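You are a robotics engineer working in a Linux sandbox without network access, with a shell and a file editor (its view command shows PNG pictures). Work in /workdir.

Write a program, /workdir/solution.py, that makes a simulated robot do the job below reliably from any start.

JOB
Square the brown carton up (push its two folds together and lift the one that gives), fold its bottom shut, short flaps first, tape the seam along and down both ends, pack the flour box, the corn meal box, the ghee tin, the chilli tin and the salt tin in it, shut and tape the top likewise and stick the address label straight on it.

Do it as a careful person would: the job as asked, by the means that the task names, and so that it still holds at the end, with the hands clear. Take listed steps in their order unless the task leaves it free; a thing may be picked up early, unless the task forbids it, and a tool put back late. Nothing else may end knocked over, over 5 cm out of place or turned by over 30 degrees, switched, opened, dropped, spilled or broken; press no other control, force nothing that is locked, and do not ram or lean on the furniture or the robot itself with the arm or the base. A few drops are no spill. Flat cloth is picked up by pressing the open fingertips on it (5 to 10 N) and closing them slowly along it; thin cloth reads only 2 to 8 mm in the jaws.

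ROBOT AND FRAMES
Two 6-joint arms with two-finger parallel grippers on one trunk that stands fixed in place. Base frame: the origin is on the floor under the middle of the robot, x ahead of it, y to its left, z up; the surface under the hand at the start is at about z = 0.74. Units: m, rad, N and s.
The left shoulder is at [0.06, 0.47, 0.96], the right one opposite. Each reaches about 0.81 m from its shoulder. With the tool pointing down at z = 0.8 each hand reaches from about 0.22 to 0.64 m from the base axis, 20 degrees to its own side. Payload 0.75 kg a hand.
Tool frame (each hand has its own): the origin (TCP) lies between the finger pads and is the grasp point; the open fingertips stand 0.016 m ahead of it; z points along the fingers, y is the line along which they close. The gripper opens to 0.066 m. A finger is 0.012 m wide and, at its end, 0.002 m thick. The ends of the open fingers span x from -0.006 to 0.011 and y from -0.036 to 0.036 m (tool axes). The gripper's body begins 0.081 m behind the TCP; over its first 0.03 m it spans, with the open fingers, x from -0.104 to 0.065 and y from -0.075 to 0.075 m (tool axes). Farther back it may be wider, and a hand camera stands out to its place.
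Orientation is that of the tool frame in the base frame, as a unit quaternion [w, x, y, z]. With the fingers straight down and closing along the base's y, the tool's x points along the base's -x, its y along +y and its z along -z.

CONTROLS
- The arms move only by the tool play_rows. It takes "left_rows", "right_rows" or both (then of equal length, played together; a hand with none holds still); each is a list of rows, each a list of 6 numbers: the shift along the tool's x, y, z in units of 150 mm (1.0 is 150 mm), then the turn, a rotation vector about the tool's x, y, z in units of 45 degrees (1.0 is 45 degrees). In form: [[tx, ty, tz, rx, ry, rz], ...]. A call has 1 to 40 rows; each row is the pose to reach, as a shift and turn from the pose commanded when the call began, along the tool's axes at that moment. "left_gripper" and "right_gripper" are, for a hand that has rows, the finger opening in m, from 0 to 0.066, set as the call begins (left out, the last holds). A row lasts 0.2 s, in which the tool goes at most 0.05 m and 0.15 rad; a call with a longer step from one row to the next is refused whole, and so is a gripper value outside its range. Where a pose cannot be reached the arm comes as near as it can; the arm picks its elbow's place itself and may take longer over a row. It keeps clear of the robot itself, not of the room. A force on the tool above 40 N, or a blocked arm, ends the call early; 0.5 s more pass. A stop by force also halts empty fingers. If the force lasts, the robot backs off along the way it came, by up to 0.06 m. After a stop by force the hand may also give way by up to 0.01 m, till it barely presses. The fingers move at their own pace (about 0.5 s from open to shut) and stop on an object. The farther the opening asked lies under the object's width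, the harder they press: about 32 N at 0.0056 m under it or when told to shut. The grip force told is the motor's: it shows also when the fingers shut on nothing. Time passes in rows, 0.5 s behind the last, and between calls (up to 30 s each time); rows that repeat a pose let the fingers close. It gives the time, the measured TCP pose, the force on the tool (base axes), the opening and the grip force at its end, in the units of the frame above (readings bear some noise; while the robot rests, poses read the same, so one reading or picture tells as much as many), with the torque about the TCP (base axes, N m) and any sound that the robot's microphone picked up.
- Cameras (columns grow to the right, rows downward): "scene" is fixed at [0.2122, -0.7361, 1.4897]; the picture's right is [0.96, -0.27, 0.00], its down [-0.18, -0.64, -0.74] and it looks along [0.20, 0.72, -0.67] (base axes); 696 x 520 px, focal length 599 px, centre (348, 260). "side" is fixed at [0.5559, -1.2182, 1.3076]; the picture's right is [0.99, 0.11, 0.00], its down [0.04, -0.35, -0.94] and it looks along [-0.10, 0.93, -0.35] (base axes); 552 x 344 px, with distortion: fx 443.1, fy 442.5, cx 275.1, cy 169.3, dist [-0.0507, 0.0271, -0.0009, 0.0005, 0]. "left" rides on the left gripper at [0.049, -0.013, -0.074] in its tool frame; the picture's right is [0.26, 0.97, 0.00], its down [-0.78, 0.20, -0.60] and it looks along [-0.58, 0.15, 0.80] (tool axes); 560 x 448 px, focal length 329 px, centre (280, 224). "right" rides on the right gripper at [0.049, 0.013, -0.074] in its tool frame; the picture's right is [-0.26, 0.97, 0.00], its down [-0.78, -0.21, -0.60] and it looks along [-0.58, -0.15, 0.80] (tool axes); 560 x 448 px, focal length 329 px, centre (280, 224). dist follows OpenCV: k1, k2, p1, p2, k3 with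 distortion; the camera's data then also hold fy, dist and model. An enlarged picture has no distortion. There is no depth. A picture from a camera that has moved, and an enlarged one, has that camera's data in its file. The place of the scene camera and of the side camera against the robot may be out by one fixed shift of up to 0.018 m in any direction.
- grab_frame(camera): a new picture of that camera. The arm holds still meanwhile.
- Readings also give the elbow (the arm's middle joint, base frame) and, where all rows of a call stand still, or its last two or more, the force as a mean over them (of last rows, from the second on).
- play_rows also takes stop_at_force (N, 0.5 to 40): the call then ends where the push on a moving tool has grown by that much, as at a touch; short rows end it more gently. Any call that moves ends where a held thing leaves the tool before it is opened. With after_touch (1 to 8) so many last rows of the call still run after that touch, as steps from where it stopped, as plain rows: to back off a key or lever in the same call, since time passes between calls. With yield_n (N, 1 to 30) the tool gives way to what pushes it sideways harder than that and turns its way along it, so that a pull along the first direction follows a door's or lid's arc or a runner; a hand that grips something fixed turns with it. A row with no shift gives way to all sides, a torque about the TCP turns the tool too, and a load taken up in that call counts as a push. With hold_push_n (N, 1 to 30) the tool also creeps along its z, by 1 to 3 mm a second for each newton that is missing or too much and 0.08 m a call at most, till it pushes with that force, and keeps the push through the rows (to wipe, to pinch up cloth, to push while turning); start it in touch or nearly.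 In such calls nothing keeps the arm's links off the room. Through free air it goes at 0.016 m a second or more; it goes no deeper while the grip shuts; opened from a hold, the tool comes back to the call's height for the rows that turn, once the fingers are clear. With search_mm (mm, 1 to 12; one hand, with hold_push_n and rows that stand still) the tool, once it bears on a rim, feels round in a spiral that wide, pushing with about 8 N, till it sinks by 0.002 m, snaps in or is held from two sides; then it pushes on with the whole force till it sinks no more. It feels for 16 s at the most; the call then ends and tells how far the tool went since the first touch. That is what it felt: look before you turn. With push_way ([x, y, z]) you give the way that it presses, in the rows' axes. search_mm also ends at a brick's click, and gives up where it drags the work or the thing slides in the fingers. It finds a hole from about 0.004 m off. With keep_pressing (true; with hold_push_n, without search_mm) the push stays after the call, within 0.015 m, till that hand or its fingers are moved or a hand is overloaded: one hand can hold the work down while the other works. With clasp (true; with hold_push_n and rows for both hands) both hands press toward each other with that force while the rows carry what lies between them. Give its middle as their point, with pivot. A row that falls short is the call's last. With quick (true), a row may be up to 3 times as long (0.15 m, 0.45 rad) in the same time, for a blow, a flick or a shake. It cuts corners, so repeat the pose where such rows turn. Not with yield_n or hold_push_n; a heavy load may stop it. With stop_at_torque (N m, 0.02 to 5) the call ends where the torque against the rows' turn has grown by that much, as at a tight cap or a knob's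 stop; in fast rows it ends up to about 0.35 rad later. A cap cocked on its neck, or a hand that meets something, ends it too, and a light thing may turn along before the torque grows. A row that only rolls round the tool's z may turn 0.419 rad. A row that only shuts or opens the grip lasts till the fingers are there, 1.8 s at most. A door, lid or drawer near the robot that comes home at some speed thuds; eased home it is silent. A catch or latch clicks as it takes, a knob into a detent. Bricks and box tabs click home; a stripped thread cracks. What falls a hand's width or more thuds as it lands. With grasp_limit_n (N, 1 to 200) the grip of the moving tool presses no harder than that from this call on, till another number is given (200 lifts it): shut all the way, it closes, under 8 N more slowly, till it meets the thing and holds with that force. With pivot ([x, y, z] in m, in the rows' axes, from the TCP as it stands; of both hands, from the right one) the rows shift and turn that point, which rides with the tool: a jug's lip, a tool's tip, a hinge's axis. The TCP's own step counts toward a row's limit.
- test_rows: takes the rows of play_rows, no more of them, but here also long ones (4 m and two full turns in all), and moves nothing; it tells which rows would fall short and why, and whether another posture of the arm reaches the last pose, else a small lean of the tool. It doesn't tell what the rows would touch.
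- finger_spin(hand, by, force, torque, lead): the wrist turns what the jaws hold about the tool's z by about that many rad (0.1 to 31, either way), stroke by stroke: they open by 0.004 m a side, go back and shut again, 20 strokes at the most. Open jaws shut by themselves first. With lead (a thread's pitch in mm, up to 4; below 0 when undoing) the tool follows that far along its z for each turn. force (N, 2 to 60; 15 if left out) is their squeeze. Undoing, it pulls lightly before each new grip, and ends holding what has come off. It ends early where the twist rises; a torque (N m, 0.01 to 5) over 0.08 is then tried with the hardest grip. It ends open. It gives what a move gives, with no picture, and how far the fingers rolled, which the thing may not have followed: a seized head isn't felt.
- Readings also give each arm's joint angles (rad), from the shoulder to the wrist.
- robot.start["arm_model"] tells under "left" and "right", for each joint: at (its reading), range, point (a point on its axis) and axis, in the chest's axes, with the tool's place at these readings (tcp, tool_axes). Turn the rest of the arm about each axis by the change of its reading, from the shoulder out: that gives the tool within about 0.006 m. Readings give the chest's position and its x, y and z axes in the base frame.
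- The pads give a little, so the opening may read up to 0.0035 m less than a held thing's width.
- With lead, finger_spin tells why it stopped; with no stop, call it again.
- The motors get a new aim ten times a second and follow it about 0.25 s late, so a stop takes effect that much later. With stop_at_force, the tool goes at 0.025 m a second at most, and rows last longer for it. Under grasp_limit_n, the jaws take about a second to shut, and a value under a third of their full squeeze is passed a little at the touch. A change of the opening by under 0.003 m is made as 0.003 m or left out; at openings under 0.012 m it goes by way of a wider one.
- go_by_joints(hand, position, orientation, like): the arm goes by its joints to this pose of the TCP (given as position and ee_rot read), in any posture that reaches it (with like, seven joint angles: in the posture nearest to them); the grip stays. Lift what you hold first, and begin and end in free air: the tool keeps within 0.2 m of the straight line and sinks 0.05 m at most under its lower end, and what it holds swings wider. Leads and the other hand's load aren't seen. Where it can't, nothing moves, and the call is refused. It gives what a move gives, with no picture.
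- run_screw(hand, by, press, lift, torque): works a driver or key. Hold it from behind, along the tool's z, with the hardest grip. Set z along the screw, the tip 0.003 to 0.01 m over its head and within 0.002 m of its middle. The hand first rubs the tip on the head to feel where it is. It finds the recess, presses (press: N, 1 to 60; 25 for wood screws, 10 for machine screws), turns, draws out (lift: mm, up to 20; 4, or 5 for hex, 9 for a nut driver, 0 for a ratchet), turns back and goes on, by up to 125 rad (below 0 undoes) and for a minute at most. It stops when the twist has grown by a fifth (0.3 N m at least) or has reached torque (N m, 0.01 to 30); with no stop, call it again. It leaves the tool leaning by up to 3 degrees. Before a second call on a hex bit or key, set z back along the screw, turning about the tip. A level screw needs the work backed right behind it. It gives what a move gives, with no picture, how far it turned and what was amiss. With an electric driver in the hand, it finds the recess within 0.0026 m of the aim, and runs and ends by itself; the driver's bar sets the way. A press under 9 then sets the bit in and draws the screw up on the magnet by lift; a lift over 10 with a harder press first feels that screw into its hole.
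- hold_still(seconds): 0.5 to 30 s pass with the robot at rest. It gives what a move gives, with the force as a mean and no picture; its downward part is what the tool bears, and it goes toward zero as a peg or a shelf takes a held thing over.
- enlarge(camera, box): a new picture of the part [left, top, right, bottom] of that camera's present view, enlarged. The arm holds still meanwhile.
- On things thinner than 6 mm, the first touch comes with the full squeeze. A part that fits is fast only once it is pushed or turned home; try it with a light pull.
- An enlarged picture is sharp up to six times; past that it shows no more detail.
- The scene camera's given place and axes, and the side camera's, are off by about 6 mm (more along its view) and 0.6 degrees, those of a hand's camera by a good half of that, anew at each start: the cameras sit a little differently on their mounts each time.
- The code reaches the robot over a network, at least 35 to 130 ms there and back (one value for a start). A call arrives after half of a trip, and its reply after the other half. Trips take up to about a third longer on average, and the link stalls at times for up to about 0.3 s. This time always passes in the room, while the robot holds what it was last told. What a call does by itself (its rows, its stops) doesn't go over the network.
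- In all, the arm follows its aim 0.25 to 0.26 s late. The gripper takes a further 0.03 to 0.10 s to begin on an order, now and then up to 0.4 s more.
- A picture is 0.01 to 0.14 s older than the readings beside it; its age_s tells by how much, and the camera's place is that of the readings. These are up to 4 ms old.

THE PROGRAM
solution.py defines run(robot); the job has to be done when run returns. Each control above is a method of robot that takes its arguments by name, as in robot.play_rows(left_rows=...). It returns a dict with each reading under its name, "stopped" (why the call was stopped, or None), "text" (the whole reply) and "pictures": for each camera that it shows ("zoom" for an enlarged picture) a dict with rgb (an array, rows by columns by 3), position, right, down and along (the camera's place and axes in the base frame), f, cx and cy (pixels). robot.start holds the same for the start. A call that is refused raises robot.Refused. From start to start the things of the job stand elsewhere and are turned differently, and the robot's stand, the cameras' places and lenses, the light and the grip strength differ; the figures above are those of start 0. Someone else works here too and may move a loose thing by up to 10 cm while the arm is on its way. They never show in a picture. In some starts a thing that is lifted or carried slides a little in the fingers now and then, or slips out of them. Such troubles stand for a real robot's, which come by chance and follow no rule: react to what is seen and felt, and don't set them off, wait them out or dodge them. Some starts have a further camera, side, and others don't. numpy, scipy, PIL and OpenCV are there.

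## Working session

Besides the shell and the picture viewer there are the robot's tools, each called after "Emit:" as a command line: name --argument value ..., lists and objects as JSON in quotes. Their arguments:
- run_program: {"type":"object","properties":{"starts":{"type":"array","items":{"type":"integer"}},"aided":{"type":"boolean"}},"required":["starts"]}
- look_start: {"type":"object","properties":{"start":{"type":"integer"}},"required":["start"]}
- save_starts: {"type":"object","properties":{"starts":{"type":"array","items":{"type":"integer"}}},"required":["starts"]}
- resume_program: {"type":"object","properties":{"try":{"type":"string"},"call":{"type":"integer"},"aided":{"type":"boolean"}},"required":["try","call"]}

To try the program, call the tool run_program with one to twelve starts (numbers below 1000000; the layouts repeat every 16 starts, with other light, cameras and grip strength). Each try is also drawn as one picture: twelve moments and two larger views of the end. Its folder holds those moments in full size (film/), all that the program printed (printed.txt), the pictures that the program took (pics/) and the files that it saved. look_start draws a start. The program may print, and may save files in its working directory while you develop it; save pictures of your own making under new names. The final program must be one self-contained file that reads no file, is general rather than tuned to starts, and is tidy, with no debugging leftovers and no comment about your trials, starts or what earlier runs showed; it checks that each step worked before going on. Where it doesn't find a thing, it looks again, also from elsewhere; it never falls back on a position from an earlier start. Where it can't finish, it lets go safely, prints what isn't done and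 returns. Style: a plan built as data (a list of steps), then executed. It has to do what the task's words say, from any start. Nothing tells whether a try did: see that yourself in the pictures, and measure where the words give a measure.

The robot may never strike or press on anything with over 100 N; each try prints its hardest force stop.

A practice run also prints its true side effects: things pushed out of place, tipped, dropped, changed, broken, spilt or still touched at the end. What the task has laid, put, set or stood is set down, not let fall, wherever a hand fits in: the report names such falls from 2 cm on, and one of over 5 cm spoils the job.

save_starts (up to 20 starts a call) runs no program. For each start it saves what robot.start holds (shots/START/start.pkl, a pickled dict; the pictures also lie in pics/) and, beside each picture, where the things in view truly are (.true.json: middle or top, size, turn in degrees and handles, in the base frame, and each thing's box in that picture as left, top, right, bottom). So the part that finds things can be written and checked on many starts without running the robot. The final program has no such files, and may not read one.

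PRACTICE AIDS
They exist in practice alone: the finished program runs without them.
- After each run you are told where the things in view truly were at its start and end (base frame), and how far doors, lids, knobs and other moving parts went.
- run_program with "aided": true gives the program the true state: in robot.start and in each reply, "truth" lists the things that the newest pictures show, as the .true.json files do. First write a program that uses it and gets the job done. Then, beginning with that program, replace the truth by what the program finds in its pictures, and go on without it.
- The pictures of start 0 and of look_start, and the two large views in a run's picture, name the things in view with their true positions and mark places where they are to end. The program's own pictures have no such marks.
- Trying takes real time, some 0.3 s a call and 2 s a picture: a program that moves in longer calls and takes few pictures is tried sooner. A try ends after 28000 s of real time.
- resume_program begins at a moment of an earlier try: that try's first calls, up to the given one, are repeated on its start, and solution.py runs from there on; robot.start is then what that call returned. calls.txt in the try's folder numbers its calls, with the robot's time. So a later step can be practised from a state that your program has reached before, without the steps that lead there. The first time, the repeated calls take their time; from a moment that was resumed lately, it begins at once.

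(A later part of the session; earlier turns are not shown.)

```bash
cd /workdir/dev && cat j4.py j5.py dbg.py
```

```text
# ---------------------------------------------------------------- turning over and packing

def measure_on_end(job, B):
    shape = lambda v: placed(carton([math.pi / 2] * 4, [0] * 4, v[3], rotm(Y, -math.pi / 2)))(v)
    measure(job, shape, values_of(B) + [0], [0.03, 0.03, 0.15, 0.04], 0.2)


def tip_over(job):
    """Tip the box onto its far end between both hands."""
    shift_box(job, "bottom", TAPING[HIGH])
    B = job.box
    way = [B @ on_end(angle, height) for angle, height in ((0, 0.1), (0, 0.125), (20, 0.15), (45, 0.16), (70, 0.15), (90, 0.125), (90, 0.1086))]
    job.tipped = clasp(job, at_wall, way, 0.042)
    if job.tipped:
        measure_on_end(job, shifted(B, -0.0275 * B[:3, 0]))
    else:
        measure_box(job, B, 90, 90)


def set_upright(job):
    """Take the box by a flap and bring it from its end onto its bottom."""
    B, goal = job.box, job.sites["packing"]
    E = shifted(B, 0.0275 * B[:3, 0]) @ on_end(90, 0.1086)
    job.park(job.L)
    job.upright = carry_by_flap(job, job.R, ON_SHORT_FLAP, [E] + tumbling(E, goal @ OVERTURNED, 0.0894))
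    if job.upright:
        measure_box(job, goal, 0, 0)
    else:
        measure_on_end(job, B)


def splay(job, kind):
    """Bend a pair of the top's flaps outward, so that they leave room for the hand."""
    B, arms = job.box, job.arms
    place = lambda arm, angle, off=0.004: B @ inside_flap(kind, arm.side, angle, off)
    normal = lambda arm, angle: B[:3, :3] @ slant(90 + min(angle, -22), outward(kind, arm.side))
    for arm in arms:
        job.ready(arm, [shifted(place(arm, 0, 0.028), 0.07 * UP)] + [place(arm, a) for a in (0, -45, -102)])
    job.move({arm: place(arm, 0, 0.028) for arm in arms}, grips={arm: 0.05 * (kind == "long") for arm in arms})
    job.settle(*arms)
    follow(job, arms, [(-angle, more) for angle, more in FOLDING + [(102, 0)]], place, normal)
    job.move({arm: [place(arm, -80), place(arm, -50, 0.015), shifted(place(arm, -40, 0.02), 0.1 * UP)] for arm in arms}, step=0.02)
    job.move({}, grips={arm: 0.066 for arm in arms})
    state("off")  #D


def open_wide(job):
    shift_box(job, "packing", PACKING)
    if job.flaps[:2].max() > -35:
        splay(job, "long")
        measure_box(job, job.box, -53, job.flaps[2:].mean())
    if job.flaps[2:].max() > -35:
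        splay(job, "short")
        measure_box(job, job.box, -53, -53)


def pack(job):
    """Stand the tins in the far half of the box, and lay the two boxes, one on the other, in its near half."""
    R, B = job.R, job.box
    job.ready(R, [R.gaze(np.array([max(B[0, 3] - 0.08, 0.25), B[1, 3] - 0.33, TABLE + 0.4]), B[:3, 3] + 0.08 * UP)])
    box = watch_box(job, job.view(R))
    boxes = sorted(GOODS[:2], key=lambda name: np.linalg.norm(job.spots[name][:3, 3] - job.L.shoulder))
    for name, (slot, lean) in zip([*GOODS[2:], *boxes], SLOTS):
        if job.spots[name][0, 3] < PLATFORM + 0.09:
            rim = at(job.box, rim_points(0.33, 0.27))
            set_aside(job, name, rim, rim)
        transfer(job, name, lambda F: box() @ slot, lean, 0.2)
        check_spot(job, name)  #D
        if shows(name, job.view(job.L), job.spots[name]):
            job.packed.add(name)
    measure_box(job, job.box, -53, -53)


SHUTTING_TOP = [(-50, 0), (-36, 1), (-22, 1), (-8, 1), (4, 0), (16, 0), (28, 0), (40, 0), (52, 0), (64, 0), (77, 0), (90, 0)]


def come_behind(job, arms, kind, gap):
    """Bring hands to the outside of splayed top flaps. Returns where they are to be, by angle."""
    B = job.box
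    place = lambda arm, angle, off=0.005: B @ top_flap(kind, arm.side, angle, off)
    for arm in arms:
        job.ready(arm, [above(arm, place(arm, -56, 0.025), 0.1)] + [place(arm, a) for a in (-56, 0, 45, 95)])
    job.move({arm: place(arm, -56, 0.025) for arm in arms}, grips={arm: gap for arm in arms}, rest=1)
    job.settle(*arms)
    return place


def leave_flaps(job, place):
    job.move({arm: [place(arm, 70), place(arm, 40, 0.02), shifted(place(arm, 30, 0.03), 0.1 * UP)] for arm in job.arms}, step=0.02)
    job.move({}, grips={arm: 0.066 for arm in job.arms})
    state("off")  #D


def fold_top_short(job):
    push = inward(job.box, "short")
    place = come_behind(job, job.arms, "short", 0)
    force = follow(job, job.arms, SHUTTING_TOP + [(97, 0)], place, push)
    follow(job, [job.R], [(110, 0), (125, 0)], place, push, force)
    job.wait(10)
    leave_flaps(job, place)
    measure_box(job, job.box, -53, 60)


def hold_short_flaps(job):
    """Press both short flaps down with the left hand. Returns its way off them."""
    L, B = job.L, job.box
    press = lambda s, z: B @ presser(yaw_of(B), s, z)
    job.ready(L, [press(-0.046, 0.12), press(-0.046, 0.04), press(-0.046, -0.02)])
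    job.move({L: press(-0.046, 0.052)}, grips={L: 0})
    job.settle(L)
    for s, z, force in ((-0.046, 0.025, 2), (-0.046, 0.01, 5), (-0.048, -0.004, 7), (-0.05, -0.01, 9)):
        job.move({L: press(s, z)}, pushes={L: -force * UP}, step=0.01)
    brief("presser", "L")  #D
    return [shifted(press(-0.05, 0.02), -0.005 * B[:3, 1]), shifted(press(-0.05, 0.12), -0.04 * B[:3, 1])]


def fold_top_long(job):
    """Hold the short flaps down while the right long flap comes over them, then fold the left one."""
    L, R, B = job.L, job.R, job.box
    push = inward(B, "long")
    job.ready(R, [B @ shifted(top_flap("long", -1, -56, 0.025), 0.1 * UP)])
    way_off = hold_short_flaps(job) if job.flaps[:2].max() < 0 else [L.aim]
    place = come_behind(job, [R], "long", 0.04)
    force = follow(job, [R], SHUTTING_TOP[:5] + [(14, 0), (24, 0), (33, 0), (42, 0)], place, push)
    job.move({L: way_off}, step=0.015)
    follow(job, [R], SHUTTING_TOP[8:], place, push, force)
    job.move({}, pushes={R: -12 * UP})
    come_behind(job, [L], "long", 0.04)
    follow(job, [L], SHUTTING_TOP + [(90, 0)], place, push)
    job.wait(10)
    leave_flaps(job, place)
    measure_box(job, B, 45, 90)


# ---------------------------------------------------------------- the label

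def take_label(job):
    """Pinch the label's free end and peel it off its feeder."""
    R = job.R
    F = seek(job, "label")
    F = level([*F[:2, 3], TABLE + 0.075], wrap(yaw_of(F), math.pi))
    T = F @ ON_LABEL
    raised = F @ tip([-0.035, 0, 0.16], axes(slant(82, X), y=-UP))
    job.ready(R, [backed(T, 0.07), T, shifted(T, 0.04 * UP), raised])
    job.move({R: backed(T, 0.03)}, grips={R: 0.035})
    job.settle(R)
    job.move({R: T}, step=0.01)
    job.move({}, grips={R: 0}, rest=4, grasp_limit_n=200)
    check_label(job, "shut")  #D
    job.move({R: shifted(T, 0.03 * UP + 0.005 * F[:3, 0])}, step=0.005)
    job.move({R: raised}, step=0.012)
    check_label(job, "up")  #D


def stick_label(job):
    """Lay the label on the lid, far end first, and press it on all over."""
    shift_box(job, "label", LABELLING)
    R, B = job.R, job.box
    job.park(job.L)
    take_label(job)
    job.ready(R, [B @ laying(50, 0.08), B @ laying(50), B @ laying(25), B @ laying(0)])
    job.move({R: B @ laying(50, 0.02)})
    job.settle(R)
    check_label(job, "over")  #D
    job.move({R: [B @ laying(angle) for angle in (50, 38, 25, 12)]}, step=0.008)
    job.move({R: B @ laying(0, 0.004)}, pushes={R: -2 * UP}, step=0.008)
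    check_label(job, "laid")  #D
    job.move({R: shifted(R.aim, 0.002 * UP)}, grips={R: 0.012}, rest=2)
    job.move({R: shifted(R.aim, 0.03 * B[:3, 0] + 0.006 * UP)}, step=0.006)
    job.move({R: shifted(R.aim, 0.02 * B[:3, 0] + 0.07 * UP)})
    check_label(job, "off")  #D
    job.ready(R, [B @ on_lid(-0.043, 0.06), B @ on_lid(0.043, 0)])
    job.move({R: B @ on_lid(-0.043, 0.025)}, grips={R: 0.02})
    job.settle(R)
    for s in (-0.043, -0.014, 0.014, 0.043):
        job.move({R: B @ on_lid(s, 0.02)})
        job.move({R: B @ on_lid(s, 0)}, pushes={R: -8 * UP}, step=0.008, rest=2)
        check_label(job, f"pressed {s}")  #D
        job.move({R: B @ on_lid(s, 0.02)}, step=0.012)
    job.move({R: B @ on_lid(0.043, 0.15)}, grips={R: 0.066})
    measure_box(job, B, 90, 90)
    check_label(job, "end")  #D


def labelled(job):
    """Whether the last pictures show the label lying on the lid, along the seam."""
    views = [seen_as("label", view)[0] for view in job.views]
    masks = [ramp(-view.warm, -0.3, -0.15) for view in views]
    B, shape = job.box, placed([slab([0, 0, LOW], [0.114, 0.076, 0.0004])])
    x, share, n = fit(shape, values_of(shifted(B, LABEL_ASIDE * B[:3, 1])), [0.02, 0.02, 0.2], views, masks, (14, 10, 7, 5, 4))
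    log("   labelled?", mm(at(inv(B), [*x[:2], TABLE])), round(deg(wrap(x[2] - yaw_of(B))), 1), round(share, 2), n)  #D
    return share > 0.45 and abs(wrap(x[2] - yaw_of(B))) < rad(10)

# ---------------------------------------------------------------- development aids
import sys, builtins, traceback, pickle, json, time, glob
np.set_printoptions(precision=3, suppress=True, linewidth=200)
VERBOSE, WATCH = False, {}
_logf, TRUTH, COUNT, JOB = [], {}, [0], []
def log(*a, **k):
    if not _logf: _logf.append(open("log.txt", "w"))
    builtins.print(*a, file=_logf[0], flush=True, **k)
def mm(v):
    return str(np.round(np.asarray(v) * 1000).astype(int).tolist()).replace(", ", ",")
def watch_wall(elbow, T):
    for kind, v in (("elbow", elbow[1] - 0.53), ("hand", at(T, HAND)[:, 1].max() - JOB[0].L.wall + 0.003)):
        if v > 0:
            key = kind + " " + "/".join([f.name for f in traceback.extract_stack()[-7:-2] if f.name not in ("move", "ready", "carry_out", "run", "<listcomp>")])
            WATCH[key] = max(WATCH.get(key, (0,)), (v, mm(T[:3, 3])))
def true(name):
    return TRUTH.get(name, (0, None))[1]
def fresh():
    return {n: t for n, (c, t) in TRUTH.items() if c == COUNT[0]}
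def state(tag=""):
    out = []
    for n, t in fresh().items():
        if n == "brown carton": out.append(f"C{mm(t['centre'])} y{t['yaw']:.0f} t{t['tilt']}")
        elif "carton" in n and "now" in t:
            w = n.split()[2:]
            if w[0] in ("back", "right") and w[1] == "wall": continue
            out.append((w[0][0].upper() + ("" if w[1] == "wall" else w[1][0])) + f"={t['now']:.0f}")
    log("   ", tag, " ".join(sorted(out)))
def brief(tag="", arms="LR", st=True):
    job = JOB[0]
    s = str(tag)
    for a in [getattr(job, c) for c in arms]:
        s += f" {a.name[0].upper()} lag={mm(a.lag)} g={a.gap*1000:.1f}"
    state(s) if st else log("   ", s)
def check_flat(job):
    c = true("brown carton")
    if c: log("   flat off by", mm(job.box[:2, 3] - (np.array(c["centre"]) + 0.075 * heading(rad(c["yaw"])))[:2]), round(deg(wrap(yaw_of(job.box) - rad(c["yaw"]))), 1))
def true_box():
    cs, ys = [], []
    for n, t in fresh().items():
        if "carton" in n and "flap" in n and abs(t["axis"][2]) < 0.3:
            p, a = np.array(t["pivot"]), unit(t["axis"]); short = "left" in n or "right" in n
            inward = np.cross(a, UP if p[2] > (0.79 if JOB[0].upright else 0.866) else -UP)
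            cs.append(p + (0.105 if short else 0.075) * inward)
            if not short: ys.append(math.atan2(a[1], a[0]))
    if "brown carton" in fresh(): ys = [rad(true("brown carton")["yaw"])]
    return level([*np.mean(cs, 0)[:2], TABLE], ys[0]) if cs and ys else None
FIXED = {}
def snap(cam, p=None, r=0.2):
    robot = JOB[0].robot
    if p is None: return robot.grab_frame(camera=cam)
    if cam not in FIXED: FIXED[cam] = robot.start.get("pictures", {}).get(cam) or robot.grab_frame(camera=cam)["pictures"][cam]
    P = FIXED[cam]; d = np.asarray(p) - P["position"]; z = d @ P["along"]
    u = P["cx"] + P["f"] * (d @ P["right"]) / z, P["cy"] + P["f"] * (d @ P["down"]) / z; k = P["f"] * r / z
    H, W = P["rgb"].shape[:2]
    robot.enlarge(camera=cam, box=[int(v) for v in (max(0, u[0] - k * W / H), max(0, u[1] - k), min(W, u[0] + k * W / H), min(H, u[1] + k))])
def both(p, r=0.2):
    snap("scene", p, r); snap("side", p, r)
class Proxy:
    def __init__(s, robot):
        s.r, s.start, s.Refused = robot, robot.start, robot.Refused; s.note(robot.start)
    def note(s, r):
        for t in r.get("truth") or []: TRUTH[t["name"]] = (COUNT[0], t)
        if r.get("heard"): log("      heard", r["heard"], r.get("clock"))
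        if r.get("stopped"): log("      STOPPED", r["stopped"][:110], r.get("clock"))
        for k in r:
            if k not in ("stopped", "text", "clock", "truth", "pictures", "chest position", "chest axes", "arm_model", "heard", "taken") and not k.startswith(("left_", "right_", "stop", "hardest")) and "joints allow" not in k and "times" not in k and "hardest" not in k:
                log("      NOTE", k, str(r[k])[:150])
    def __getattr__(s, name):
        def call(**k):
            r = getattr(s.r, name)(**k); COUNT[0] += 1; s.note(r); return r
        return call
def run(robot):
    first, stop = globals().get("FIRST", 0), globals().get("STOP", 99)
    proxy = Proxy(robot)
    if globals().get("RESUME"):
        f = open(glob.glob(f"/workdir/runs/{RESUME}*/states.pkl")[0], "rb"); S = []
        while True:
            try: S.append(pickle.load(f))
            except EOFError: break
        first, clock, COUNT[0], arms, d, old = min(S, key=lambda s: abs(s[1] - robot.start["clock"]))
        if int(RESUME[:3]) <= 106:
            first += first > 8
            if d.get("gun_home") is not None: d["gun_home"] = shifted(d["gun_home"], -0.029 * UP)
        log("resumed at step", first, clock, robot.start["clock"])
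        for n, v in old.items(): TRUTH.setdefault(n, v)
        job = Job.__new__(Job); job.sounds, job.packed, job.gun_home, job.flaps, job.has_gun = "", set(), None, None, False; job.__dict__.update(d); job.robot = proxy
        job.L, job.R = job.arms = tuple(Arm.__new__(Arm) for _ in arms)
        for a, v in zip(job.arms, arms): a.wall = max(d.get("left", 0), 0.62); a.__dict__.update(v)
        job.took(robot.start)
    else:
        job = Job(proxy)
    JOB.append(job)
    if "dry_hook" in globals(): robot.bot = job; dry_hook(job); first = FIRST
    out, shots = open("states.pkl", "wb"), open("views.pkl", "wb")
    pickle.dump([a.__dict__ for a in job.arms], shots); nview = [0]
    plain = Job.view
    def view(s, arm):
        v = plain(s, arm)
        pickle.dump(dict(n=nview[0], step=now[0], arm=arm.name, rgb=cv2.imencode(".png", v.rgb)[1].tobytes(), f=v.f, centre=v.centre, reading=v.reading, q=v.q, mount=v.mount, gap=arm.gap,
                         offset=arm.offset, lens=arm.lens, truth={n: t for n, (c, t) in TRUTH.items()}, fresh=list(fresh())), shots); shots.flush()
        v.n = nview[0]; nview[0] += 1
        return v
    Job.view = view; now = [0]
    try:
        for i, step in enumerate(PLAN + [Step("park", Job.park, lambda job: True, 1)]):
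            if i < first: continue
            pickle.dump((i, job.last["clock"], COUNT[0], [a.__dict__ for a in job.arms], {k: v for k, v in job.__dict__.items() if k not in ("robot", "L", "R", "arms", "last", "views")}, TRUTH), out); out.flush()
            log(f"== {i} {step.name} (call {COUNT[0]}, {job.last['clock']:.0f} s, view {nview[0]})"); now[0] = i
            if i > stop: break
            if "views" not in job.__dict__ and job.flaps is not None: job.views = [job.view(a) for a in job.arms]
            WATCH.clear(); carry_out(job, step)
            for k, v in WATCH.items(): log("   WALL?", k, mm(v[0]), v[1])
        if "after" in globals(): after(job)
    except Exception:
        log("EXC", [(f.name, f.lineno) for f in traceback.extract_tb(sys.exc_info()[2])][1:], repr(sys.exc_info()[1])); builtins.print("EXC", [f.name for f in traceback.extract_tb(sys.exc_info()[2])][1:], sys.exc_info()[1])
def check_spot(job, name):
    t = true({"tape gun": "red tape gun", "label": "address label"}.get(name, name)); F = job.spots[name]
    if t: log("   spot", name, mm(F[:2, 3]), "off", mm(F[:2, 3] - t["centre"][:2]), "" if "tin" in name else round(deg(wrap(yaw_of(F) - rad(t["yaw"]) - (name != "tape gun") * math.pi / 2, math.pi)), 1))
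def check_box(job):
    B = true_box()
    if B is not None: log("   box off by", mm(job.box[:2, 3] - B[:2, 3]), round(deg(wrap(yaw_of(job.box) - yaw_of(B), math.pi)), 1))
    state()
def true_gun(G):
    t = fresh().get("red tape gun")
    if not t: return None
    c, h = np.array(t["centre"]), np.array(t["handles"][0]); d = unit(c - h); found = []
    for a in np.arange(-20, 20, 0.25):
        z = rotm(d, rad(a)) @ unit(G[:3, 2] - d * (d @ G[:3, 2])); x = rotm(z, -math.atan2(0.0167, 0.0937)) @ d
        cost = ((deg(math.acos(z[2])) - t["tilt"]) / 0.8) ** 2 + (deg(wrap(math.atan2(x[1], x[0]) - rad(t["yaw"]))) / (0.5 + 0.7 / max(math.hypot(*x[:2]), 0.01))) ** 2 + (a / 3) ** 2
        found.append((cost, a, z, x))
    _, _, z, x = min(found, key=lambda f: f[:2])
    return pose(c, axes(z, x=x))
def check_gun(job, H):
    if globals().get("GUNVIEWS"): job.view(job.R)
    G = job.R.T @ inv(H); T = true_gun(G)
    if T is not None: D = inv(G) @ T; log("   gun in hand: handle off", mm(at(D, [-0.04, -0.0167, 0]) - [-0.04, -0.0167, 0]), "roller off", mm(at(D, ROLLER) - ROLLER), "turn", np.degrees(rotvec(D[:3, :3])).round(1), "gap", mm(job.R.gap))
def check_roller(job, top, place):
    if globals().get("GUNVIEWS"): job.view(job.R)
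    G = job.R.T @ inv(job.grip); T = true_gun(G); B = true_box(); x = ""
    if T is not None and B is not None:
        B = level(B[:3, 3], yaw_of(job.box) + wrap(yaw_of(B) - yaw_of(job.box), math.pi)); T = inv(B) @ T
        x = f"true {mm(at(T, ROLLER) - top * UP)} axis {np.round(T[:3, 2], 2)} phi {deg(math.atan2(-T[0, 0], -T[2, 0])):.0f} box {mm(at(inv(job.box), B[:3, 3])[:2])} {deg(yaw_of(inv(job.box) @ B)):.1f}"
    log("     ", mm(place[:2]), mm(at(inv(job.box) @ G, ROLLER) - top * UP), mm(job.R.gap), x, "F", round(np.linalg.norm(job.last["right_contact_force"])))
def check_label(job, tag):
    t = fresh().get("address label"); B = true_box()
    if t: log("   label", tag, mm(at(inv(job.box), t["centre"])), round(deg(wrap(rad(t["yaw"] + 90) - yaw_of(job.box), math.pi)), 1), "tilt", t["tilt"], t["foot_top_z"], "in hand", mm(at(inv(job.R.T), t["centre"])), "lag", mm(job.R.lag), "gap", job.R.gap)
```

```bash
cd /workdir/dev && cat vis.py vt.py lg sec dr dry.py dryhook.py
```

```text
# ---------------------------------------------------------------- pictures

def ramp(v, low, high):
    return np.clip((v - low) / (high - low), 0, 1)


class View:
    """A picture, its colours measured against grey, and its camera."""

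    def __init__(self, picture, arm=None):
        self.rgb, self.arm = picture["rgb"], arm
        self.camera = camera_pose(picture)
        self.f, self.centre = picture["f"], np.array([picture["cx"], picture["cy"]])
        if arm is not None:
            self.reading, self.q, self.mount = arm.reading, arm.q, inv(arm.reading) @ self.camera
            self.camera = self.placed(arm.offset, arm.lens)
        smooth = cv2.GaussianBlur(self.rgb.astype(np.float32), (0, 0), 0.8)
        r, g, b = np.moveaxis(np.log(smooth + 8), 2, 0)
        light, warm, green = smooth.mean(2), r - b, g - (r + b) / 2
        grey = (np.abs(warm - 0.03) < 0.2) & (np.abs(green) < 0.08) & (light > 70) & (light < 240)
        usual = [np.median(v[grey]) for v in (light, warm, green)] if grey.sum() > 500 else [130.0, 0.0, 0.0]
        self.light, self.warm, self.green = light / usual[0], warm - usual[1], green - usual[2]
        dark = (self.light < 0.55) & (np.abs(self.warm) < 0.17) & (np.abs(self.green) < 0.08) | (smooth.max(2) < 0.38 * usual[0])
        self.hidden = cv2.dilate(cv2.morphologyEx(dark.astype(np.uint8), cv2.MORPH_OPEN, np.ones((7, 7))), np.ones((7, 7)))

    def placed(self, offset, lens):
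        """The pose of a hand's camera if the joints' readings and its mount are out by so much."""
        return self.arm.corrected(self.reading, self.q, offset) @ twist(lens) @ self.mount

    def colour(self, name):
        """How much (0 to 1) each pixel has of this colour."""
        w, g = self.warm, self.green
        if name == "brown":
            return ramp(w, 0.12, 0.42) * ramp(g + 0.06 * w, -0.06, -0.02) * ramp(0.25 * w - g, -0.05, -0.01)
        if name == "orange":
            return ramp(w, 0.66, 0.9) * ramp(g, -0.08, -0.03) * ramp(0.26 * w - g, -0.02, 0.03)
        if name == "red":
            return ramp(w, 0.15, 0.55) * ramp(-g - 0.15 * w, -0.02, 0.04)
        if name == "yellow":
            return ramp(w, 0.3, 0.9) * ramp(g - 0.25 * w, -0.02, 0.03)
        if name == "blue":
            return ramp(-w, 0.12, 0.45) * ramp(-g, -0.25, -0.15)
        if name == "green":
            return ramp(g - 1.2 * np.maximum(w, 0), 0.1, 0.3)
        coarse = cv2.resize(self.light, None, fx=0.125, fy=0.125, interpolation=cv2.INTER_AREA)
        n = 1 + 2 * math.ceil(0.006 * self.f / max(self.camera[2, 3] - TABLE - 0.06, 0.1))
        filled = cv2.morphologyEx(coarse, cv2.MORPH_CLOSE, np.ones((5, 5)))
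        around = cv2.dilate(cv2.morphologyEx(filled, cv2.MORPH_OPEN, cv2.getStructuringElement(cv2.MORPH_ELLIPSE, (n, n))), np.ones((5, 5)))
        around = cv2.resize(np.maximum(around, 0.9), self.light.shape[::-1])
        return ramp(self.light / around, 1.0, 1.3) * ramp(-np.hypot(w, g), -0.35, -0.25)

    def pixels(self, points, camera=None):
        p = at(inv(self.camera if camera is None else camera), points)
        return self.centre + self.f * p[..., :2] / np.maximum(p[..., 2:], 0.02)

    def ground(self, pixels, z):
        """Where the rays through these pixels meet the height z."""
        u = (np.asarray(pixels, float) - self.centre) / self.f
        d = np.concatenate([u, np.ones_like(u[..., :1])], -1) @ self.camera[:3, :3].T
        return self.camera[:3, 3] + d * (z - self.camera[2, 3]) / np.minimum(d[..., 2:], -1e-3)

    def sample(self, image, pixels, outside=0.0):
        u = np.asarray(pixels, np.float32)
        values = map_coordinates(image, [u[..., 1].ravel(), u[..., 0].ravel()], np.float32, order=1, cval=outside)
        return values.reshape(u.shape[:-1])

    def cover(self, solids, shrink=1, camera=None):
        """The picture of convex solids, and the pixels of their corners."""
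        image = np.zeros([n // shrink for n in self.rgb.shape[:2]], np.uint8)
        u = self.pixels(np.concatenate(solids), camera)
        fixed = np.round(np.clip((u + 0.5) / shrink - 0.5, -4000, 4000) * 8).astype(np.int32)
        for corners in np.split(fixed, np.cumsum([len(solid) for solid in solids])[:-1]):
            cv2.fillConvexPoly(image, cv2.convexHull(corners), 1, shift=3)
        return image, u

    def outline(self, solids, camera=None, spacing=5):
        """Points along the outline of convex solids: the two corners that each lies between, its share, its normal."""
        cover, u = self.cover(solids, 1, camera)
        rims, first = [], 0
        for solid in solids:
            hull = first + cv2.convexHull(u[first:first + len(solid)].astype(np.float32), returnPoints=False)[:, 0]
            rims += zip(hull, np.roll(hull, -1))
            first += len(solid)
        rows = []
        for i, j in rims:
            length = np.linalg.norm(u[j] - u[i])
            n = min(200, int(length / spacing + 0.7))
            rows += [(i, j, (k + 0.5) / n, (u[j, 1] - u[i, 1]) / length, (u[i, 0] - u[j, 0]) / length) for k in range(n)]
        rows = np.array(rows).reshape(-1, 5)
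        i, j, t, normal = rows[:, 0].astype(int), rows[:, 1].astype(int), rows[:, 2:3], rows[:, 3:]
        p = u[i] * (1 - t) + u[j] * t
        free = sum(self.sample(cover, p + d * normal, 1) for d in (1.8, 4.5)) < 0.5
        free &= self.sample(cover, p - 3 * normal) > 0.5
        return i[free], j[free], t[free], normal[free]

    def edges(self, mask, points, normals, reach):
        """How far along each normal the mask ends, how sharply, and whether that place can be seen."""
        d = np.arange(-reach - 3, reach + 4)
        line = points[:, None] + d[:, None] * normals[:, None]
        profile, blind = self.sample(mask, line), self.sample(self.hidden, line, 1) > 0
        part = lambda v, k: v[:, 3 + k:v.shape[1] - 3 + k]
        fall = sum(w * (part(profile, -k) - part(profile, k)) for k, w in ((1, 0.4), (2, 0.35), (3, 0.25)))
        fall[part(blind, 0) | part(blind, 2) | part(blind, -2)] = 0
        best = np.argmax(fall * (1 - 0.4 * (d[3:-3] / reach) ** 2), 1)
        a, b, c = (fall[np.arange(len(best)), np.clip(best + k, 0, 2 * reach)] for k in (-1, 0, 1))
        fine = np.clip(0.5 * (a - c) / np.minimum(a - 2 * b + c, -1e-3), -0.5, 0.5)
        return best - reach + fine, b, ~blind[:, reach + 3]


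def fit(shape, guess, doubt, views, masks, reaches=(14, 10, 7, 5, 4, 4), cameras=None, start=None):
    """Adjust the values of a shape till its outline lies on the masks' edges; doubt is how far each may be from guess.

    Returns the values, the share of the visible outline that lies on an edge, and the number of such points."""
    guess, doubt = np.array(guess, float), np.array(doubt, float)
    cameras = cameras or (lambda values: [view.camera for view in views])
    x = guess if start is None else np.array(start, float)
    for reach in reaches:
        solids, places = shape(x), cameras(x)
        varied = [(np.concatenate(shape(x + d)), cameras(x + d)) for d in 1e-3 * np.diag(doubt)]
        slopes, offsets, weights, visible = [], [], [], 0
        for k, (view, mask) in enumerate(zip(views, masks)):
            i, j, t, normal = view.outline(solids, places[k])
            u = np.array([view.pixels(corners, moved[k]) for corners, moved in [(np.concatenate(solids), places)] + varied])
            p = u[:, i] * (1 - t) + u[:, j] * t
            offset, sharpness, seen = view.edges(mask, p[0], normal, reach)
            slopes.append(1e3 * ((p[1:] - p[0]) * normal).sum(2).T)
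            offsets.append(offset)
            weights.append(ramp(sharpness, 0.15, 0.45))
            visible += seen.sum()
        J, offset, weight = np.concatenate(slopes), np.concatenate(offsets), np.concatenate(weights)
        step = np.zeros(len(x))
        for width in (reach, 0.6 * reach, 0.4 * reach):
            w = weight / (1 + ((offset - J @ step) / width) ** 2) ** 2 / (0.75 * reach) ** 2
            step = np.linalg.solve(J.T @ (J * w[:, None]) + np.eye(len(x)), J.T @ (w * offset) - (x - guess) / doubt)
        x = x + step * doubt
    good = int(((np.abs(offset - J @ step) < 2.2) & (weight > 0.3)).sum())
    return x, good / max(visible, 1), good


def coverage(shape, views, masks):
    """A score, by a shape's values, of how much it covers of the masks and how little of the rest."""
    gains = [cv2.resize((2 * mask - 1) * (1 - view.hidden), None, fx=0.25, fy=0.25, interpolation=cv2.INTER_AREA)
             for view, mask in zip(views, masks)]

    def score(x):
        solids = shape(x)
        return sum(float(gain[view.cover(solids, 4)[0] > 0].sum()) for view, gain in zip(views, gains))

    return score


def swing(score, x, hinges):
    """The values x, with the angles of these hinges changed where another one scores clearly better."""
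    for i in hinges:
        tried = [np.r_[x[:i], rad(angle), x[i + 1:]] for angle in range(-70, 91, 10)]
        scores = np.array([score(values) for values in tried])
        if scores.max() > score(x) + 50:
            x = min(itertools.compress(tried, scores > scores.max() - 10), key=lambda values: abs(values[i] - x[i]))
    return x


def search(shape, seeds, strides, views, masks, keep=3):
    """The values, starting from the best few seeds, at which a shape covers the masks best."""
    score, found = coverage(shape, views, masks), []
    for best, x in sorted(((score(x), tuple(x)) for x in np.array(seeds, float)), reverse=True)[:keep]:
        steps = np.diag(strides)[np.nonzero(strides)]
        for scale in (1, 1, 0.5, 0.25):
            for _ in range(12):
                nearby = max((score(x + d), tuple(x + d)) for d in scale * np.vstack([steps, -steps]))
                if nearby[0] <= best:
                    break
                best, x = nearby
        found.append((best, x))
    return [np.array(x) for _, x in sorted(found, reverse=True)]


def blobs(views, masks, z, size):
    """Where patches of the masks, about size across, lie if they are at the height z."""
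    places = []
    for view, mask in zip(views, masks):
        solid = cv2.morphologyEx((mask > 0.5).astype(np.uint8), cv2.MORPH_CLOSE, np.ones((5, 5)))
        _, _, stats, middles = cv2.connectedComponentsWithStats(solid)
        for area, p in zip(stats[1:, 4], view.ground(middles[1:], z)):
            across = math.sqrt(area) * np.linalg.norm(p - view.camera[:3, 3]) / view.f
            if 0.35 * size < across < 3 * size and 0.1 < p[0] < 0.9 and abs(p[1]) < 0.85:
                places.append(p[:2])
    return places


# ---------------------------------------------------------------- shapes

LONG, SHORT, FLAP, BOARD, INSET = 0.21, 0.15, 0.077, 0.0036, 0.002
HINGE = {"long": 0.0505, "short": 0.0465}
CUBE = np.array([[i, j, k] for i in (0, 1) for j in (0, 1) for k in (0, 1)], float)
LYING = np.column_stack([X, UP, -Y])


def block(corner, *sides):
    return corner + CUBE @ np.array(sides)


def slab(middle, size):
    return np.asarray(middle) + (CUBE - 0.5) * size


def drum(x, y, radius, low, high, corners=20):
    return np.array([[x, y, z] + radius * heading(a) for a in np.arange(corners) * 2 * math.pi / corners for z in (low, high)])


def carton(upper, lower, shear=0.0, stance=np.eye(3)):
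    """The boards of the carton as it rests on the table.

    upper and lower are the flaps' angles, inward, at the walls toward -y, +x, +y and -x; shear leans the short walls."""
    across = SHORT * heading(math.pi / 2 - shear)
    posts = np.array([0 * X, LONG * X, LONG * X + across, across]) - (LONG * X + across) / 2
    boards = []
    for k, kind in enumerate(("long", "short") * 2):
        a, side = posts[k], posts[(k + 1) % 4] - posts[k]
        u, h = unit(side), HINGE[kind]
        out = np.array([u[1], -u[0], 0])
        boards.append(block(a - h * UP, side, BOARD * out, 2 * h * UP))
        for way, angle in ((UP, upper[k]), (-UP, lower[k])):
            c, s = math.cos(angle), math.sin(angle)
            n = c * out + s * way
            boards.append(block(a + INSET * u + h * way + BOARD / 2 * (out - n), side - 2 * INSET * u, BOARD * n, FLAP * (c * way - s * out)))
    boards = np.array(boards) @ stance.T
    return boards - boards[..., 2].min() * UP


def placed(solids):
    """The shape of solids that stand on the table at x, y and yaw."""
    return lambda v: [at(level([v[0], v[1], TABLE], v[2]), solid) for solid in solids]


FLAT = carton([0] * 4, [0] * 4, rad(88), LYING)
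GUN_RED = [slab([-0.0893, -0.0167, 0], [0.1285, 0.021, 0.03]), drum(0.0353, 0.0100, 0.037, 0.024, 0.0255)]
Thing = collections.namedtuple("Thing", "colour solids size turns")
THINGS = {
    "flour box": Thing("blue", [slab([0, 0, 0.021], [0.10, 0.054, 0.042])], (0.10, 0.054, 0.042), range(0, 180, 30)),
    "corn meal box": Thing("yellow", [slab([0, 0, 0.021], [0.10, 0.054, 0.042])], (0.10, 0.054, 0.042), range(0, 180, 30)),
    "ghee tin": Thing("green", [drum(0, 0, 0.0245, 0.041, 0.042)], (0.054, 0.054, 0.042), [0]),
    "chilli tin": Thing("red", [drum(0, 0, 0.0205, 0.035, 0.036)], (0.046, 0.046, 0.036), [0]),
    "salt tin": Thing("white", [drum(0, 0, 0.0215, 0.035, 0.036)], (0.046, 0.046, 0.036), [0]),
    "tape gun": Thing("red", [solid + 0.029 * UP for solid in GUN_RED], (0.307, 0.075, 0.058), range(0, 360, 20)),
    "label": Thing("white", [slab([0, 0, 0.075], [0.114, 0.076, 0.0004])], (0.114, 0.076, 0.075), range(-90, 90, 30)),
}


def seen_as(name, view):
    """The view and the mask in which a thing shows; the label's feeder is dark but hides nothing."""
    if name == "label":
        view = copy.copy(view)
        view.hidden = 0 * view.hidden
    return view, view.colour(THINGS[name].colour)


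def track(name, view, F):
    """The frame of a thing that is thought to be at F, or None if it isn't there."""
    thing, (view, mask) = THINGS[name], seen_as(name, view)
    shape = lambda v: [solid + (v[3] - TABLE) * UP for solid in placed(thing.solids)(v)]
    guess, doubt = np.array([*F[:2, 3], yaw_of(F), F[2, 3]]), [0.01, 0.01, 0.05 if len(thing.turns) > 1 else 1e-3, 0.004]
    found = []
    for dx, dy in itertools.product((0, -0.008, 0.008), repeat=2):
        found.append(fit(shape, guess, doubt, [view], [mask], (20, 14, 10, 7, 5, 5), start=guess + [dx, dy, 0, 0]))
        if found[-1][1] > 0.85:
            break
    x, share, n = max(found, key=lambda f: f[1])
    log("      track", name, mm(x[:2] - F[:2, 3]), round(deg(x[2] - yaw_of(F)), 1), mm(x[3] - F[2, 3]), round(share, 2), n, "view", view.n)  #D
    return level([*x[:2], F[2, 3]], x[2]) if share > 0.55 and n > 15 else None


def shows(name, view, F):
    """Whether a good part of the place where a thing should be seen has its colour."""
    thing = THINGS[name]
    where = (view.cover([at(F, solid) for solid in thing.solids])[0] > 0) & (view.hidden == 0)
    log("      shows", name, round(float(view.colour(thing.colour)[where].mean()), 2), where.sum(), "view", view.n)  #D
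    return where.sum() > 50 and view.colour(thing.colour)[where].mean() > 0.2


def find(name, views, allowed):
    """The frame of a thing, at a place that is allowed, from the view that shows it best; or None."""
    thing = THINGS[name]
    shape, turning, found = placed(thing.solids), len(thing.turns) > 1, []
    for view, mask in (seen_as(name, view) for view in views):
        seeds = [[*p, rad(a)] for p in blobs([view], [mask], TABLE + thing.size[2], thing.size[1]) if allowed(p) for a in thing.turns]
        for guess in search(shape, seeds, [0.012, 0.012, 0.15 * turning], [view], [mask], 5):
            x, share, n = fit(shape, guess, [0.02, 0.02, 0.2 if turning else 1e-3], [view], [mask], (8, 6, 4, 4, 3))
            whole = n / max(len(view.outline(shape(x), None)[0]), 1)
            u = (view.pixels(np.concatenate(shape(x))) - view.centre) / view.centre
            if share > 0.7 and whole > 0.6 and n > 12 and np.abs(u).max() < 1.02 and allowed(x[:2]):
                found.append((whole - 0.3 * np.linalg.norm(u.mean(0)), tuple(x)))
    return level([*max(found)[1][:2], TABLE], max(found)[1][2]) if found else None


def table_edge(views, out, span, along, unseen):
    """How far along out the table reaches: the longest straight step in colour within span, or unseen if none shows."""
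    ds = np.arange(*span, 0.003)
    grid = ds[:, None, None] * out + np.arange(*along, 0.01)[:, None] * np.abs(np.cross(out, UP)) + TABLE * UP
    steps = np.zeros(len(ds))
    for view in views:
        u = view.pixels(grid)
        grey = (np.hypot(view.warm, view.green) < 0.12) & (view.light > 0.6) & (view.hidden == 0)
        light, warm, table = (view.sample(v, u, np.nan) for v in (np.log(view.light + 0.05), view.warm, grey.astype(np.float32)))
        change = np.nan_to_num(np.hypot(light[4:] - light[:-4], 2 * (warm[4:] - warm[:-4])) * table[:-4])
        steps[2:-2] += (ramp(change, 0.08, 0.25) * (np.nan_to_num(warm[4:]) < 0.42)).sum(1)
    log("   edge", ds[np.argmax(steps)], steps.max(), np.median(steps))  #D
    return ds[np.argmax(steps)] if steps.max() > 40 + 5 * np.median(steps) else unseen
import pickle, glob, json, sys, time
for f in ('core', 'vis'): exec(open(f'/workdir/dev/{f}.py').read())
def use(*fs):
    for f in fs: exec(open(f'/workdir/dev/{f}.py').read(), globals())
np.set_printoptions(precision=3, suppress=True, linewidth=200)
def mm(v): return str(np.round(np.asarray(v) * 1000).astype(int).tolist()).replace(', ', ',')
def log(*a, **k): pass
def runs(p): return sorted(glob.glob(f'/workdir/runs/{p}' + '*' * ('start' not in p)), key=lambda d: (d.split('_')[0], int(d.split('start')[1])))
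def views(d, pick=lambda r: True):
    if '/' not in d: d = runs(d)[0]
    f = open(d + '/views.pkl', 'rb'); arms = {}
    for v in pickle.load(f):
        a = Arm.__new__(Arm); a.__dict__.update(v); arms[a.name] = a
    out = []
    while True:
        try: r = pickle.load(f)
        except EOFError: break
        if not pick(r): continue
        a = arms[r['arm']]; a.reading, a.q, a.offset, a.lens, a.gap = r['reading'], r['q'], r['offset'], r['lens'], r['gap']
        a.T = a.corrected(a.reading, a.q, a.offset)
        C = r['reading'] @ r['mount']
        v = View(dict(rgb=cv2.imdecode(np.frombuffer(r['rgb'], np.uint8), 1), f=r['f'], cx=r['centre'][0], cy=r['centre'][1], position=C[:3, 3], right=C[:3, 0], down=C[:3, 1], along=C[:3, 2]), a)
        v.n, v.step, v.truth, v.fresh, v.T = r['n'], r['step'], r['truth'], r['fresh'], a.T; out.append(v)
    return out
def draw(view, solids, col=(0, 255, 0), im=None, k=1):
    im = cv2.resize(view.rgb, None, fx=k, fy=k, interpolation=cv2.INTER_CUBIC) if im is None else im
    u = view.pixels(np.concatenate(solids)); i, j, t, n = view.outline(solids, None, 3)
    for p in u[i] * (1 - t) + u[j] * t: cv2.circle(im, tuple(np.round(((p + 0.5) * k - 0.5) * 4).astype(int).tolist()), 2, col, -1, cv2.LINE_AA, 2)
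    return im
def crop(view, im, p, r, size=200, k=1):
    u = (view.pixels(np.asarray(p)) + 0.5) * k - 0.5; s = size / (2 * k * r * view.f / np.linalg.norm(p - view.camera[:3, 3]))
    return cv2.warpAffine(im, np.array([[s, 0, size / 2 - s * u[0]], [0, s, size / 2 - s * u[1]]]), (size, size), flags=cv2.INTER_CUBIC)
def sheet(ims, cols, s=1.0, f='/tmp/m.png'):
    ims = [cv2.resize(i if i.dtype == np.uint8 else (np.clip(i, 0, 1) * 255).astype(np.uint8), None, fx=s, fy=s, interpolation=cv2.INTER_AREA) for i in ims]
    H, W = max(i.shape[0] for i in ims), max(i.shape[1] for i in ims)
    M = np.zeros((H * ((len(ims) + cols - 1) // cols), W * min(cols, len(ims)), 3), np.uint8)
    for k, im in enumerate(ims): M[k // cols * H:k // cols * H + im.shape[0], k % cols * W:k % cols * W + im.shape[1]] = im if im.ndim == 3 else im[..., None]
    cv2.imwrite(f, M[:, :, ::-1])
#!/bin/bash
# lg [run prefix] [width]: a run's log
d=$(ls -d /workdir/runs/${1:-[0-9]}* | sort | tail -1); echo $d; sed -E 's/ (Bb|Bt|Fb|Ft|Lb|Lt|Rb|Rt)=-?[01]\b//g; s/ lag=//g' $d/log.txt | cut -c1-${2:-190}
#!/bin/bash
# sec run_dir_prefix step [width]
f=$(ls -d /workdir/runs/$1 | head -1)/log.txt; awk -v s="== $2 " 'index($0,"== ")==1{p=index($0,s)==1} p' $f | sed 's/  */ /g' | cut -c1-${3:-130}
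#!/bin/bash
cd /workdir/dev; sed 's#/tmp/dry#/tmp/dry2#g' dry.py > /tmp/dry2.py
python3 dry.py 0 1 2 3 4 5 6 7 > /tmp/d1.txt 2>&1 &
python3 /tmp/dry2.py 8 9 10 11 12 13 14 15 > /tmp/d2.txt 2>&1; wait; cat /tmp/d1.txt /tmp/d2.txt
"""dry.py START... : runs /workdir/solution.py on a stand-in robot that only follows its aims"""
import collections, sys, pickle, glob, json, os, numpy as np
from scipy.spatial.transform import Rotation
class Fake:
    class Refused(Exception): pass
    def __init__(s, k):
        s.start = pickle.load(open(f'/workdir/shots/{k}/start.pkl', 'rb')); T = {}
        for f in glob.glob(f'/workdir/shots/{k}/pics/*.true.json'):
            for t in json.load(open(f))['things']: T[t['name']] = t
        s.start['truth'] = list(T.values()); s.r = dict(s.start); s.n = s.pics = s.rows = 0; s.dry = True; s.k = k
    def reply(s, **more):
        s.n += 1; r = dict(s.r); r.update(stopped=None, text='', heard=None, pictures={}); r['clock'] = s.r['clock'] + 0.7
        for a in s.bot.arms:
            q, miss = a.ik(a.aim, a.q_aim)
            step = len([l for l in open('log.txt') if l.startswith('==')]) + 1 if miss > 1e-3 else 0
            if miss > 1e-3 and step not in s.__dict__.setdefault('told', set()): s.told.add(step); print(step, 'DRY: unreachable', a.name, round(miss, 3), np.round(a.aim[:3, 3], 3), np.round(q, 2))
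            T = a.fk(q)[0]; x, y, z, w = Rotation.from_matrix(T[:3, :3]).as_quat()
            r[a.name + '_position'] = T[:3, 3].tolist(); r[a.name + '_ee_rot'] = [w, x, y, z]; r[a.name + '_joint angles'] = list(q[:2]) + [0] + list(q[2:])
        r.update(more); s.r = r; return r
    def play_rows(s, **k):
        more = {}
        for n in ('left', 'right'):
            if n + '_rows' in k:
                R = np.array([[0] * 6] + k[n + '_rows']); assert 1 < len(R) <= 41
                assert np.linalg.norm(np.diff(R[:, :3], axis=0), axis=1).max() * 0.15 <= 0.05
                Q = Rotation.from_rotvec(R[:, 3:] * np.pi / 4); assert (Q[:-1].inv() * Q[1:]).magnitude().max() <= 0.15
                rows = len(R) - 1
            if n + '_gripper' in k: assert 0 <= k[n + '_gripper'] <= 0.066, k[n + '_gripper']; more[n + '_finger_gap'] = max(k[n + '_gripper'], 0.002)
        s.rows += rows; s.r['clock'] += 0.2 * rows
        return s.reply(**more)
    def go_by_joints(s, **k): s.r['clock'] += 1; return s.reply()
    def hold_still(s, seconds): return s.reply()
    def test_rows(s, **k): return s.reply()
    def grab_frame(s, camera): s.pics += 1; return dict(pictures={camera: s.start['pictures'][camera]}, truth=s.start['truth'], stopped=None, text='')
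    def enlarge(s, camera, box): s.pics += 1; return dict(pictures={'zoom': s.start['pictures'][camera]}, truth=s.start['truth'], stopped=None, text='')
os.makedirs('/tmp/dry', exist_ok=True); os.chdir('/tmp/dry')
for k in sys.argv[1:]:
    G = {'__name__': 'solution'}; exec(compile(open('/workdir/solution.py').read() + open('/workdir/dev/dryhook.py').read(), 'solution.py', 'exec'), G)
    f = Fake(int(k)); G['run'](f); L = open('log.txt').read(); print(f'start {k}: {f.n} calls, {f.r["clock"]:.0f} s', len([l for l in L.splitlines() if 'aside' in l]), [l for l in L.splitlines() if l.startswith('==')][-1][:30], *[l for l in L.splitlines() if 'WALL' in l or 'NO LOOK' in l])

def dry_hook(job):
    """stand-ins for everything that needs the real world"""
    G = globals()
    EDGE=[.27,.261,.175,.22,.28,.27,.22,.165,.18,.27,.18,.335,.228,.255,.318,.273]
    GUN={0:(.53,-.24,0),1:(.478,-.258,2),2:(.384,-.151,10),3:(.424,-.199,0),4:(.47,-.2,10),5:(.51,-.235,10),6:(.40,-.21,20),7:(.40,-.27,5),8:(.506,-.183,-1),9:(.51,-.24,15),10:(.47,-.25,0),11:(.6,-.18,3),12:(.515,-.269,-1),13:(.48,-.25,15),14:(.534,-.151,10),15:(.463,-.239,16)}
    i = job.robot.r.k
    c = true('brown carton') or dict(centre=[.376,.085],yaw=-91); y = rad(c['yaw'])
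    job.box = level([*(np.array(c['centre'][:2])+0.075*heading(y)[:2]),TABLE],y); job.near=max(EDGE[i],0.17); job.far=max(job.near+0.36,at(job.box,FLAT)[...,0].max()); job.L.wall=0.72 if i in (8,11,14) else 0.625
    for n in GOODS:
        t = true(n) or dict(centre=[0.45,0.45],yaw=0); job.spots[n] = level([*t['centre'][:2],TABLE],rad(t['yaw']+90))
    g=GUN[i]; job.spots['tape gun']=level([*g[:2],TABLE],rad(g[2])); t=true('address label'); job.spots['label']=level([*t['centre'][:2],TABLE],rad(t['yaw']+90))
    job.park(); G['FIRST'] = 2
    G['find'] = lambda name, views, allowed: job.spots[name] if views else None
    G['track'] = lambda name, view, F: F
    G['swing'] = lambda score, x, hinges: x; G['coverage'] = lambda *a: 0; G['PLAN'] = [s._replace(worked=lambda job: True) if 'tape' in s.name or 'label' in s.name else s for s in PLAN]
    G['shows'] = G['holds'] = G['holds_gun'] = lambda *a: True
    for k in ('check_flat', 'check_spot', 'check_box', 'check_gun', 'check_roller', 'check_label', 'state', 'brief'): G[k] = lambda *a, **k: 0
    G['fit'] = lambda shape, guess, *a, **k: (np.array(guess, float), 1.0, 100)
    G['line_up'] = lambda *a: True; Bot.listen = lambda s: 'rip'
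    G['cardboard'] = lambda v: v
    class V:
        arm = None; n = 0; rgb = np.zeros((2, 2, 3), np.uint8); f = centre = reading = q = mount = 0
    Job.view = lambda s, arm: type("W", (V,), dict(arm=arm))(); G["standing"] = lambda job: lambda v: np.zeros((1, 8, 3))
```

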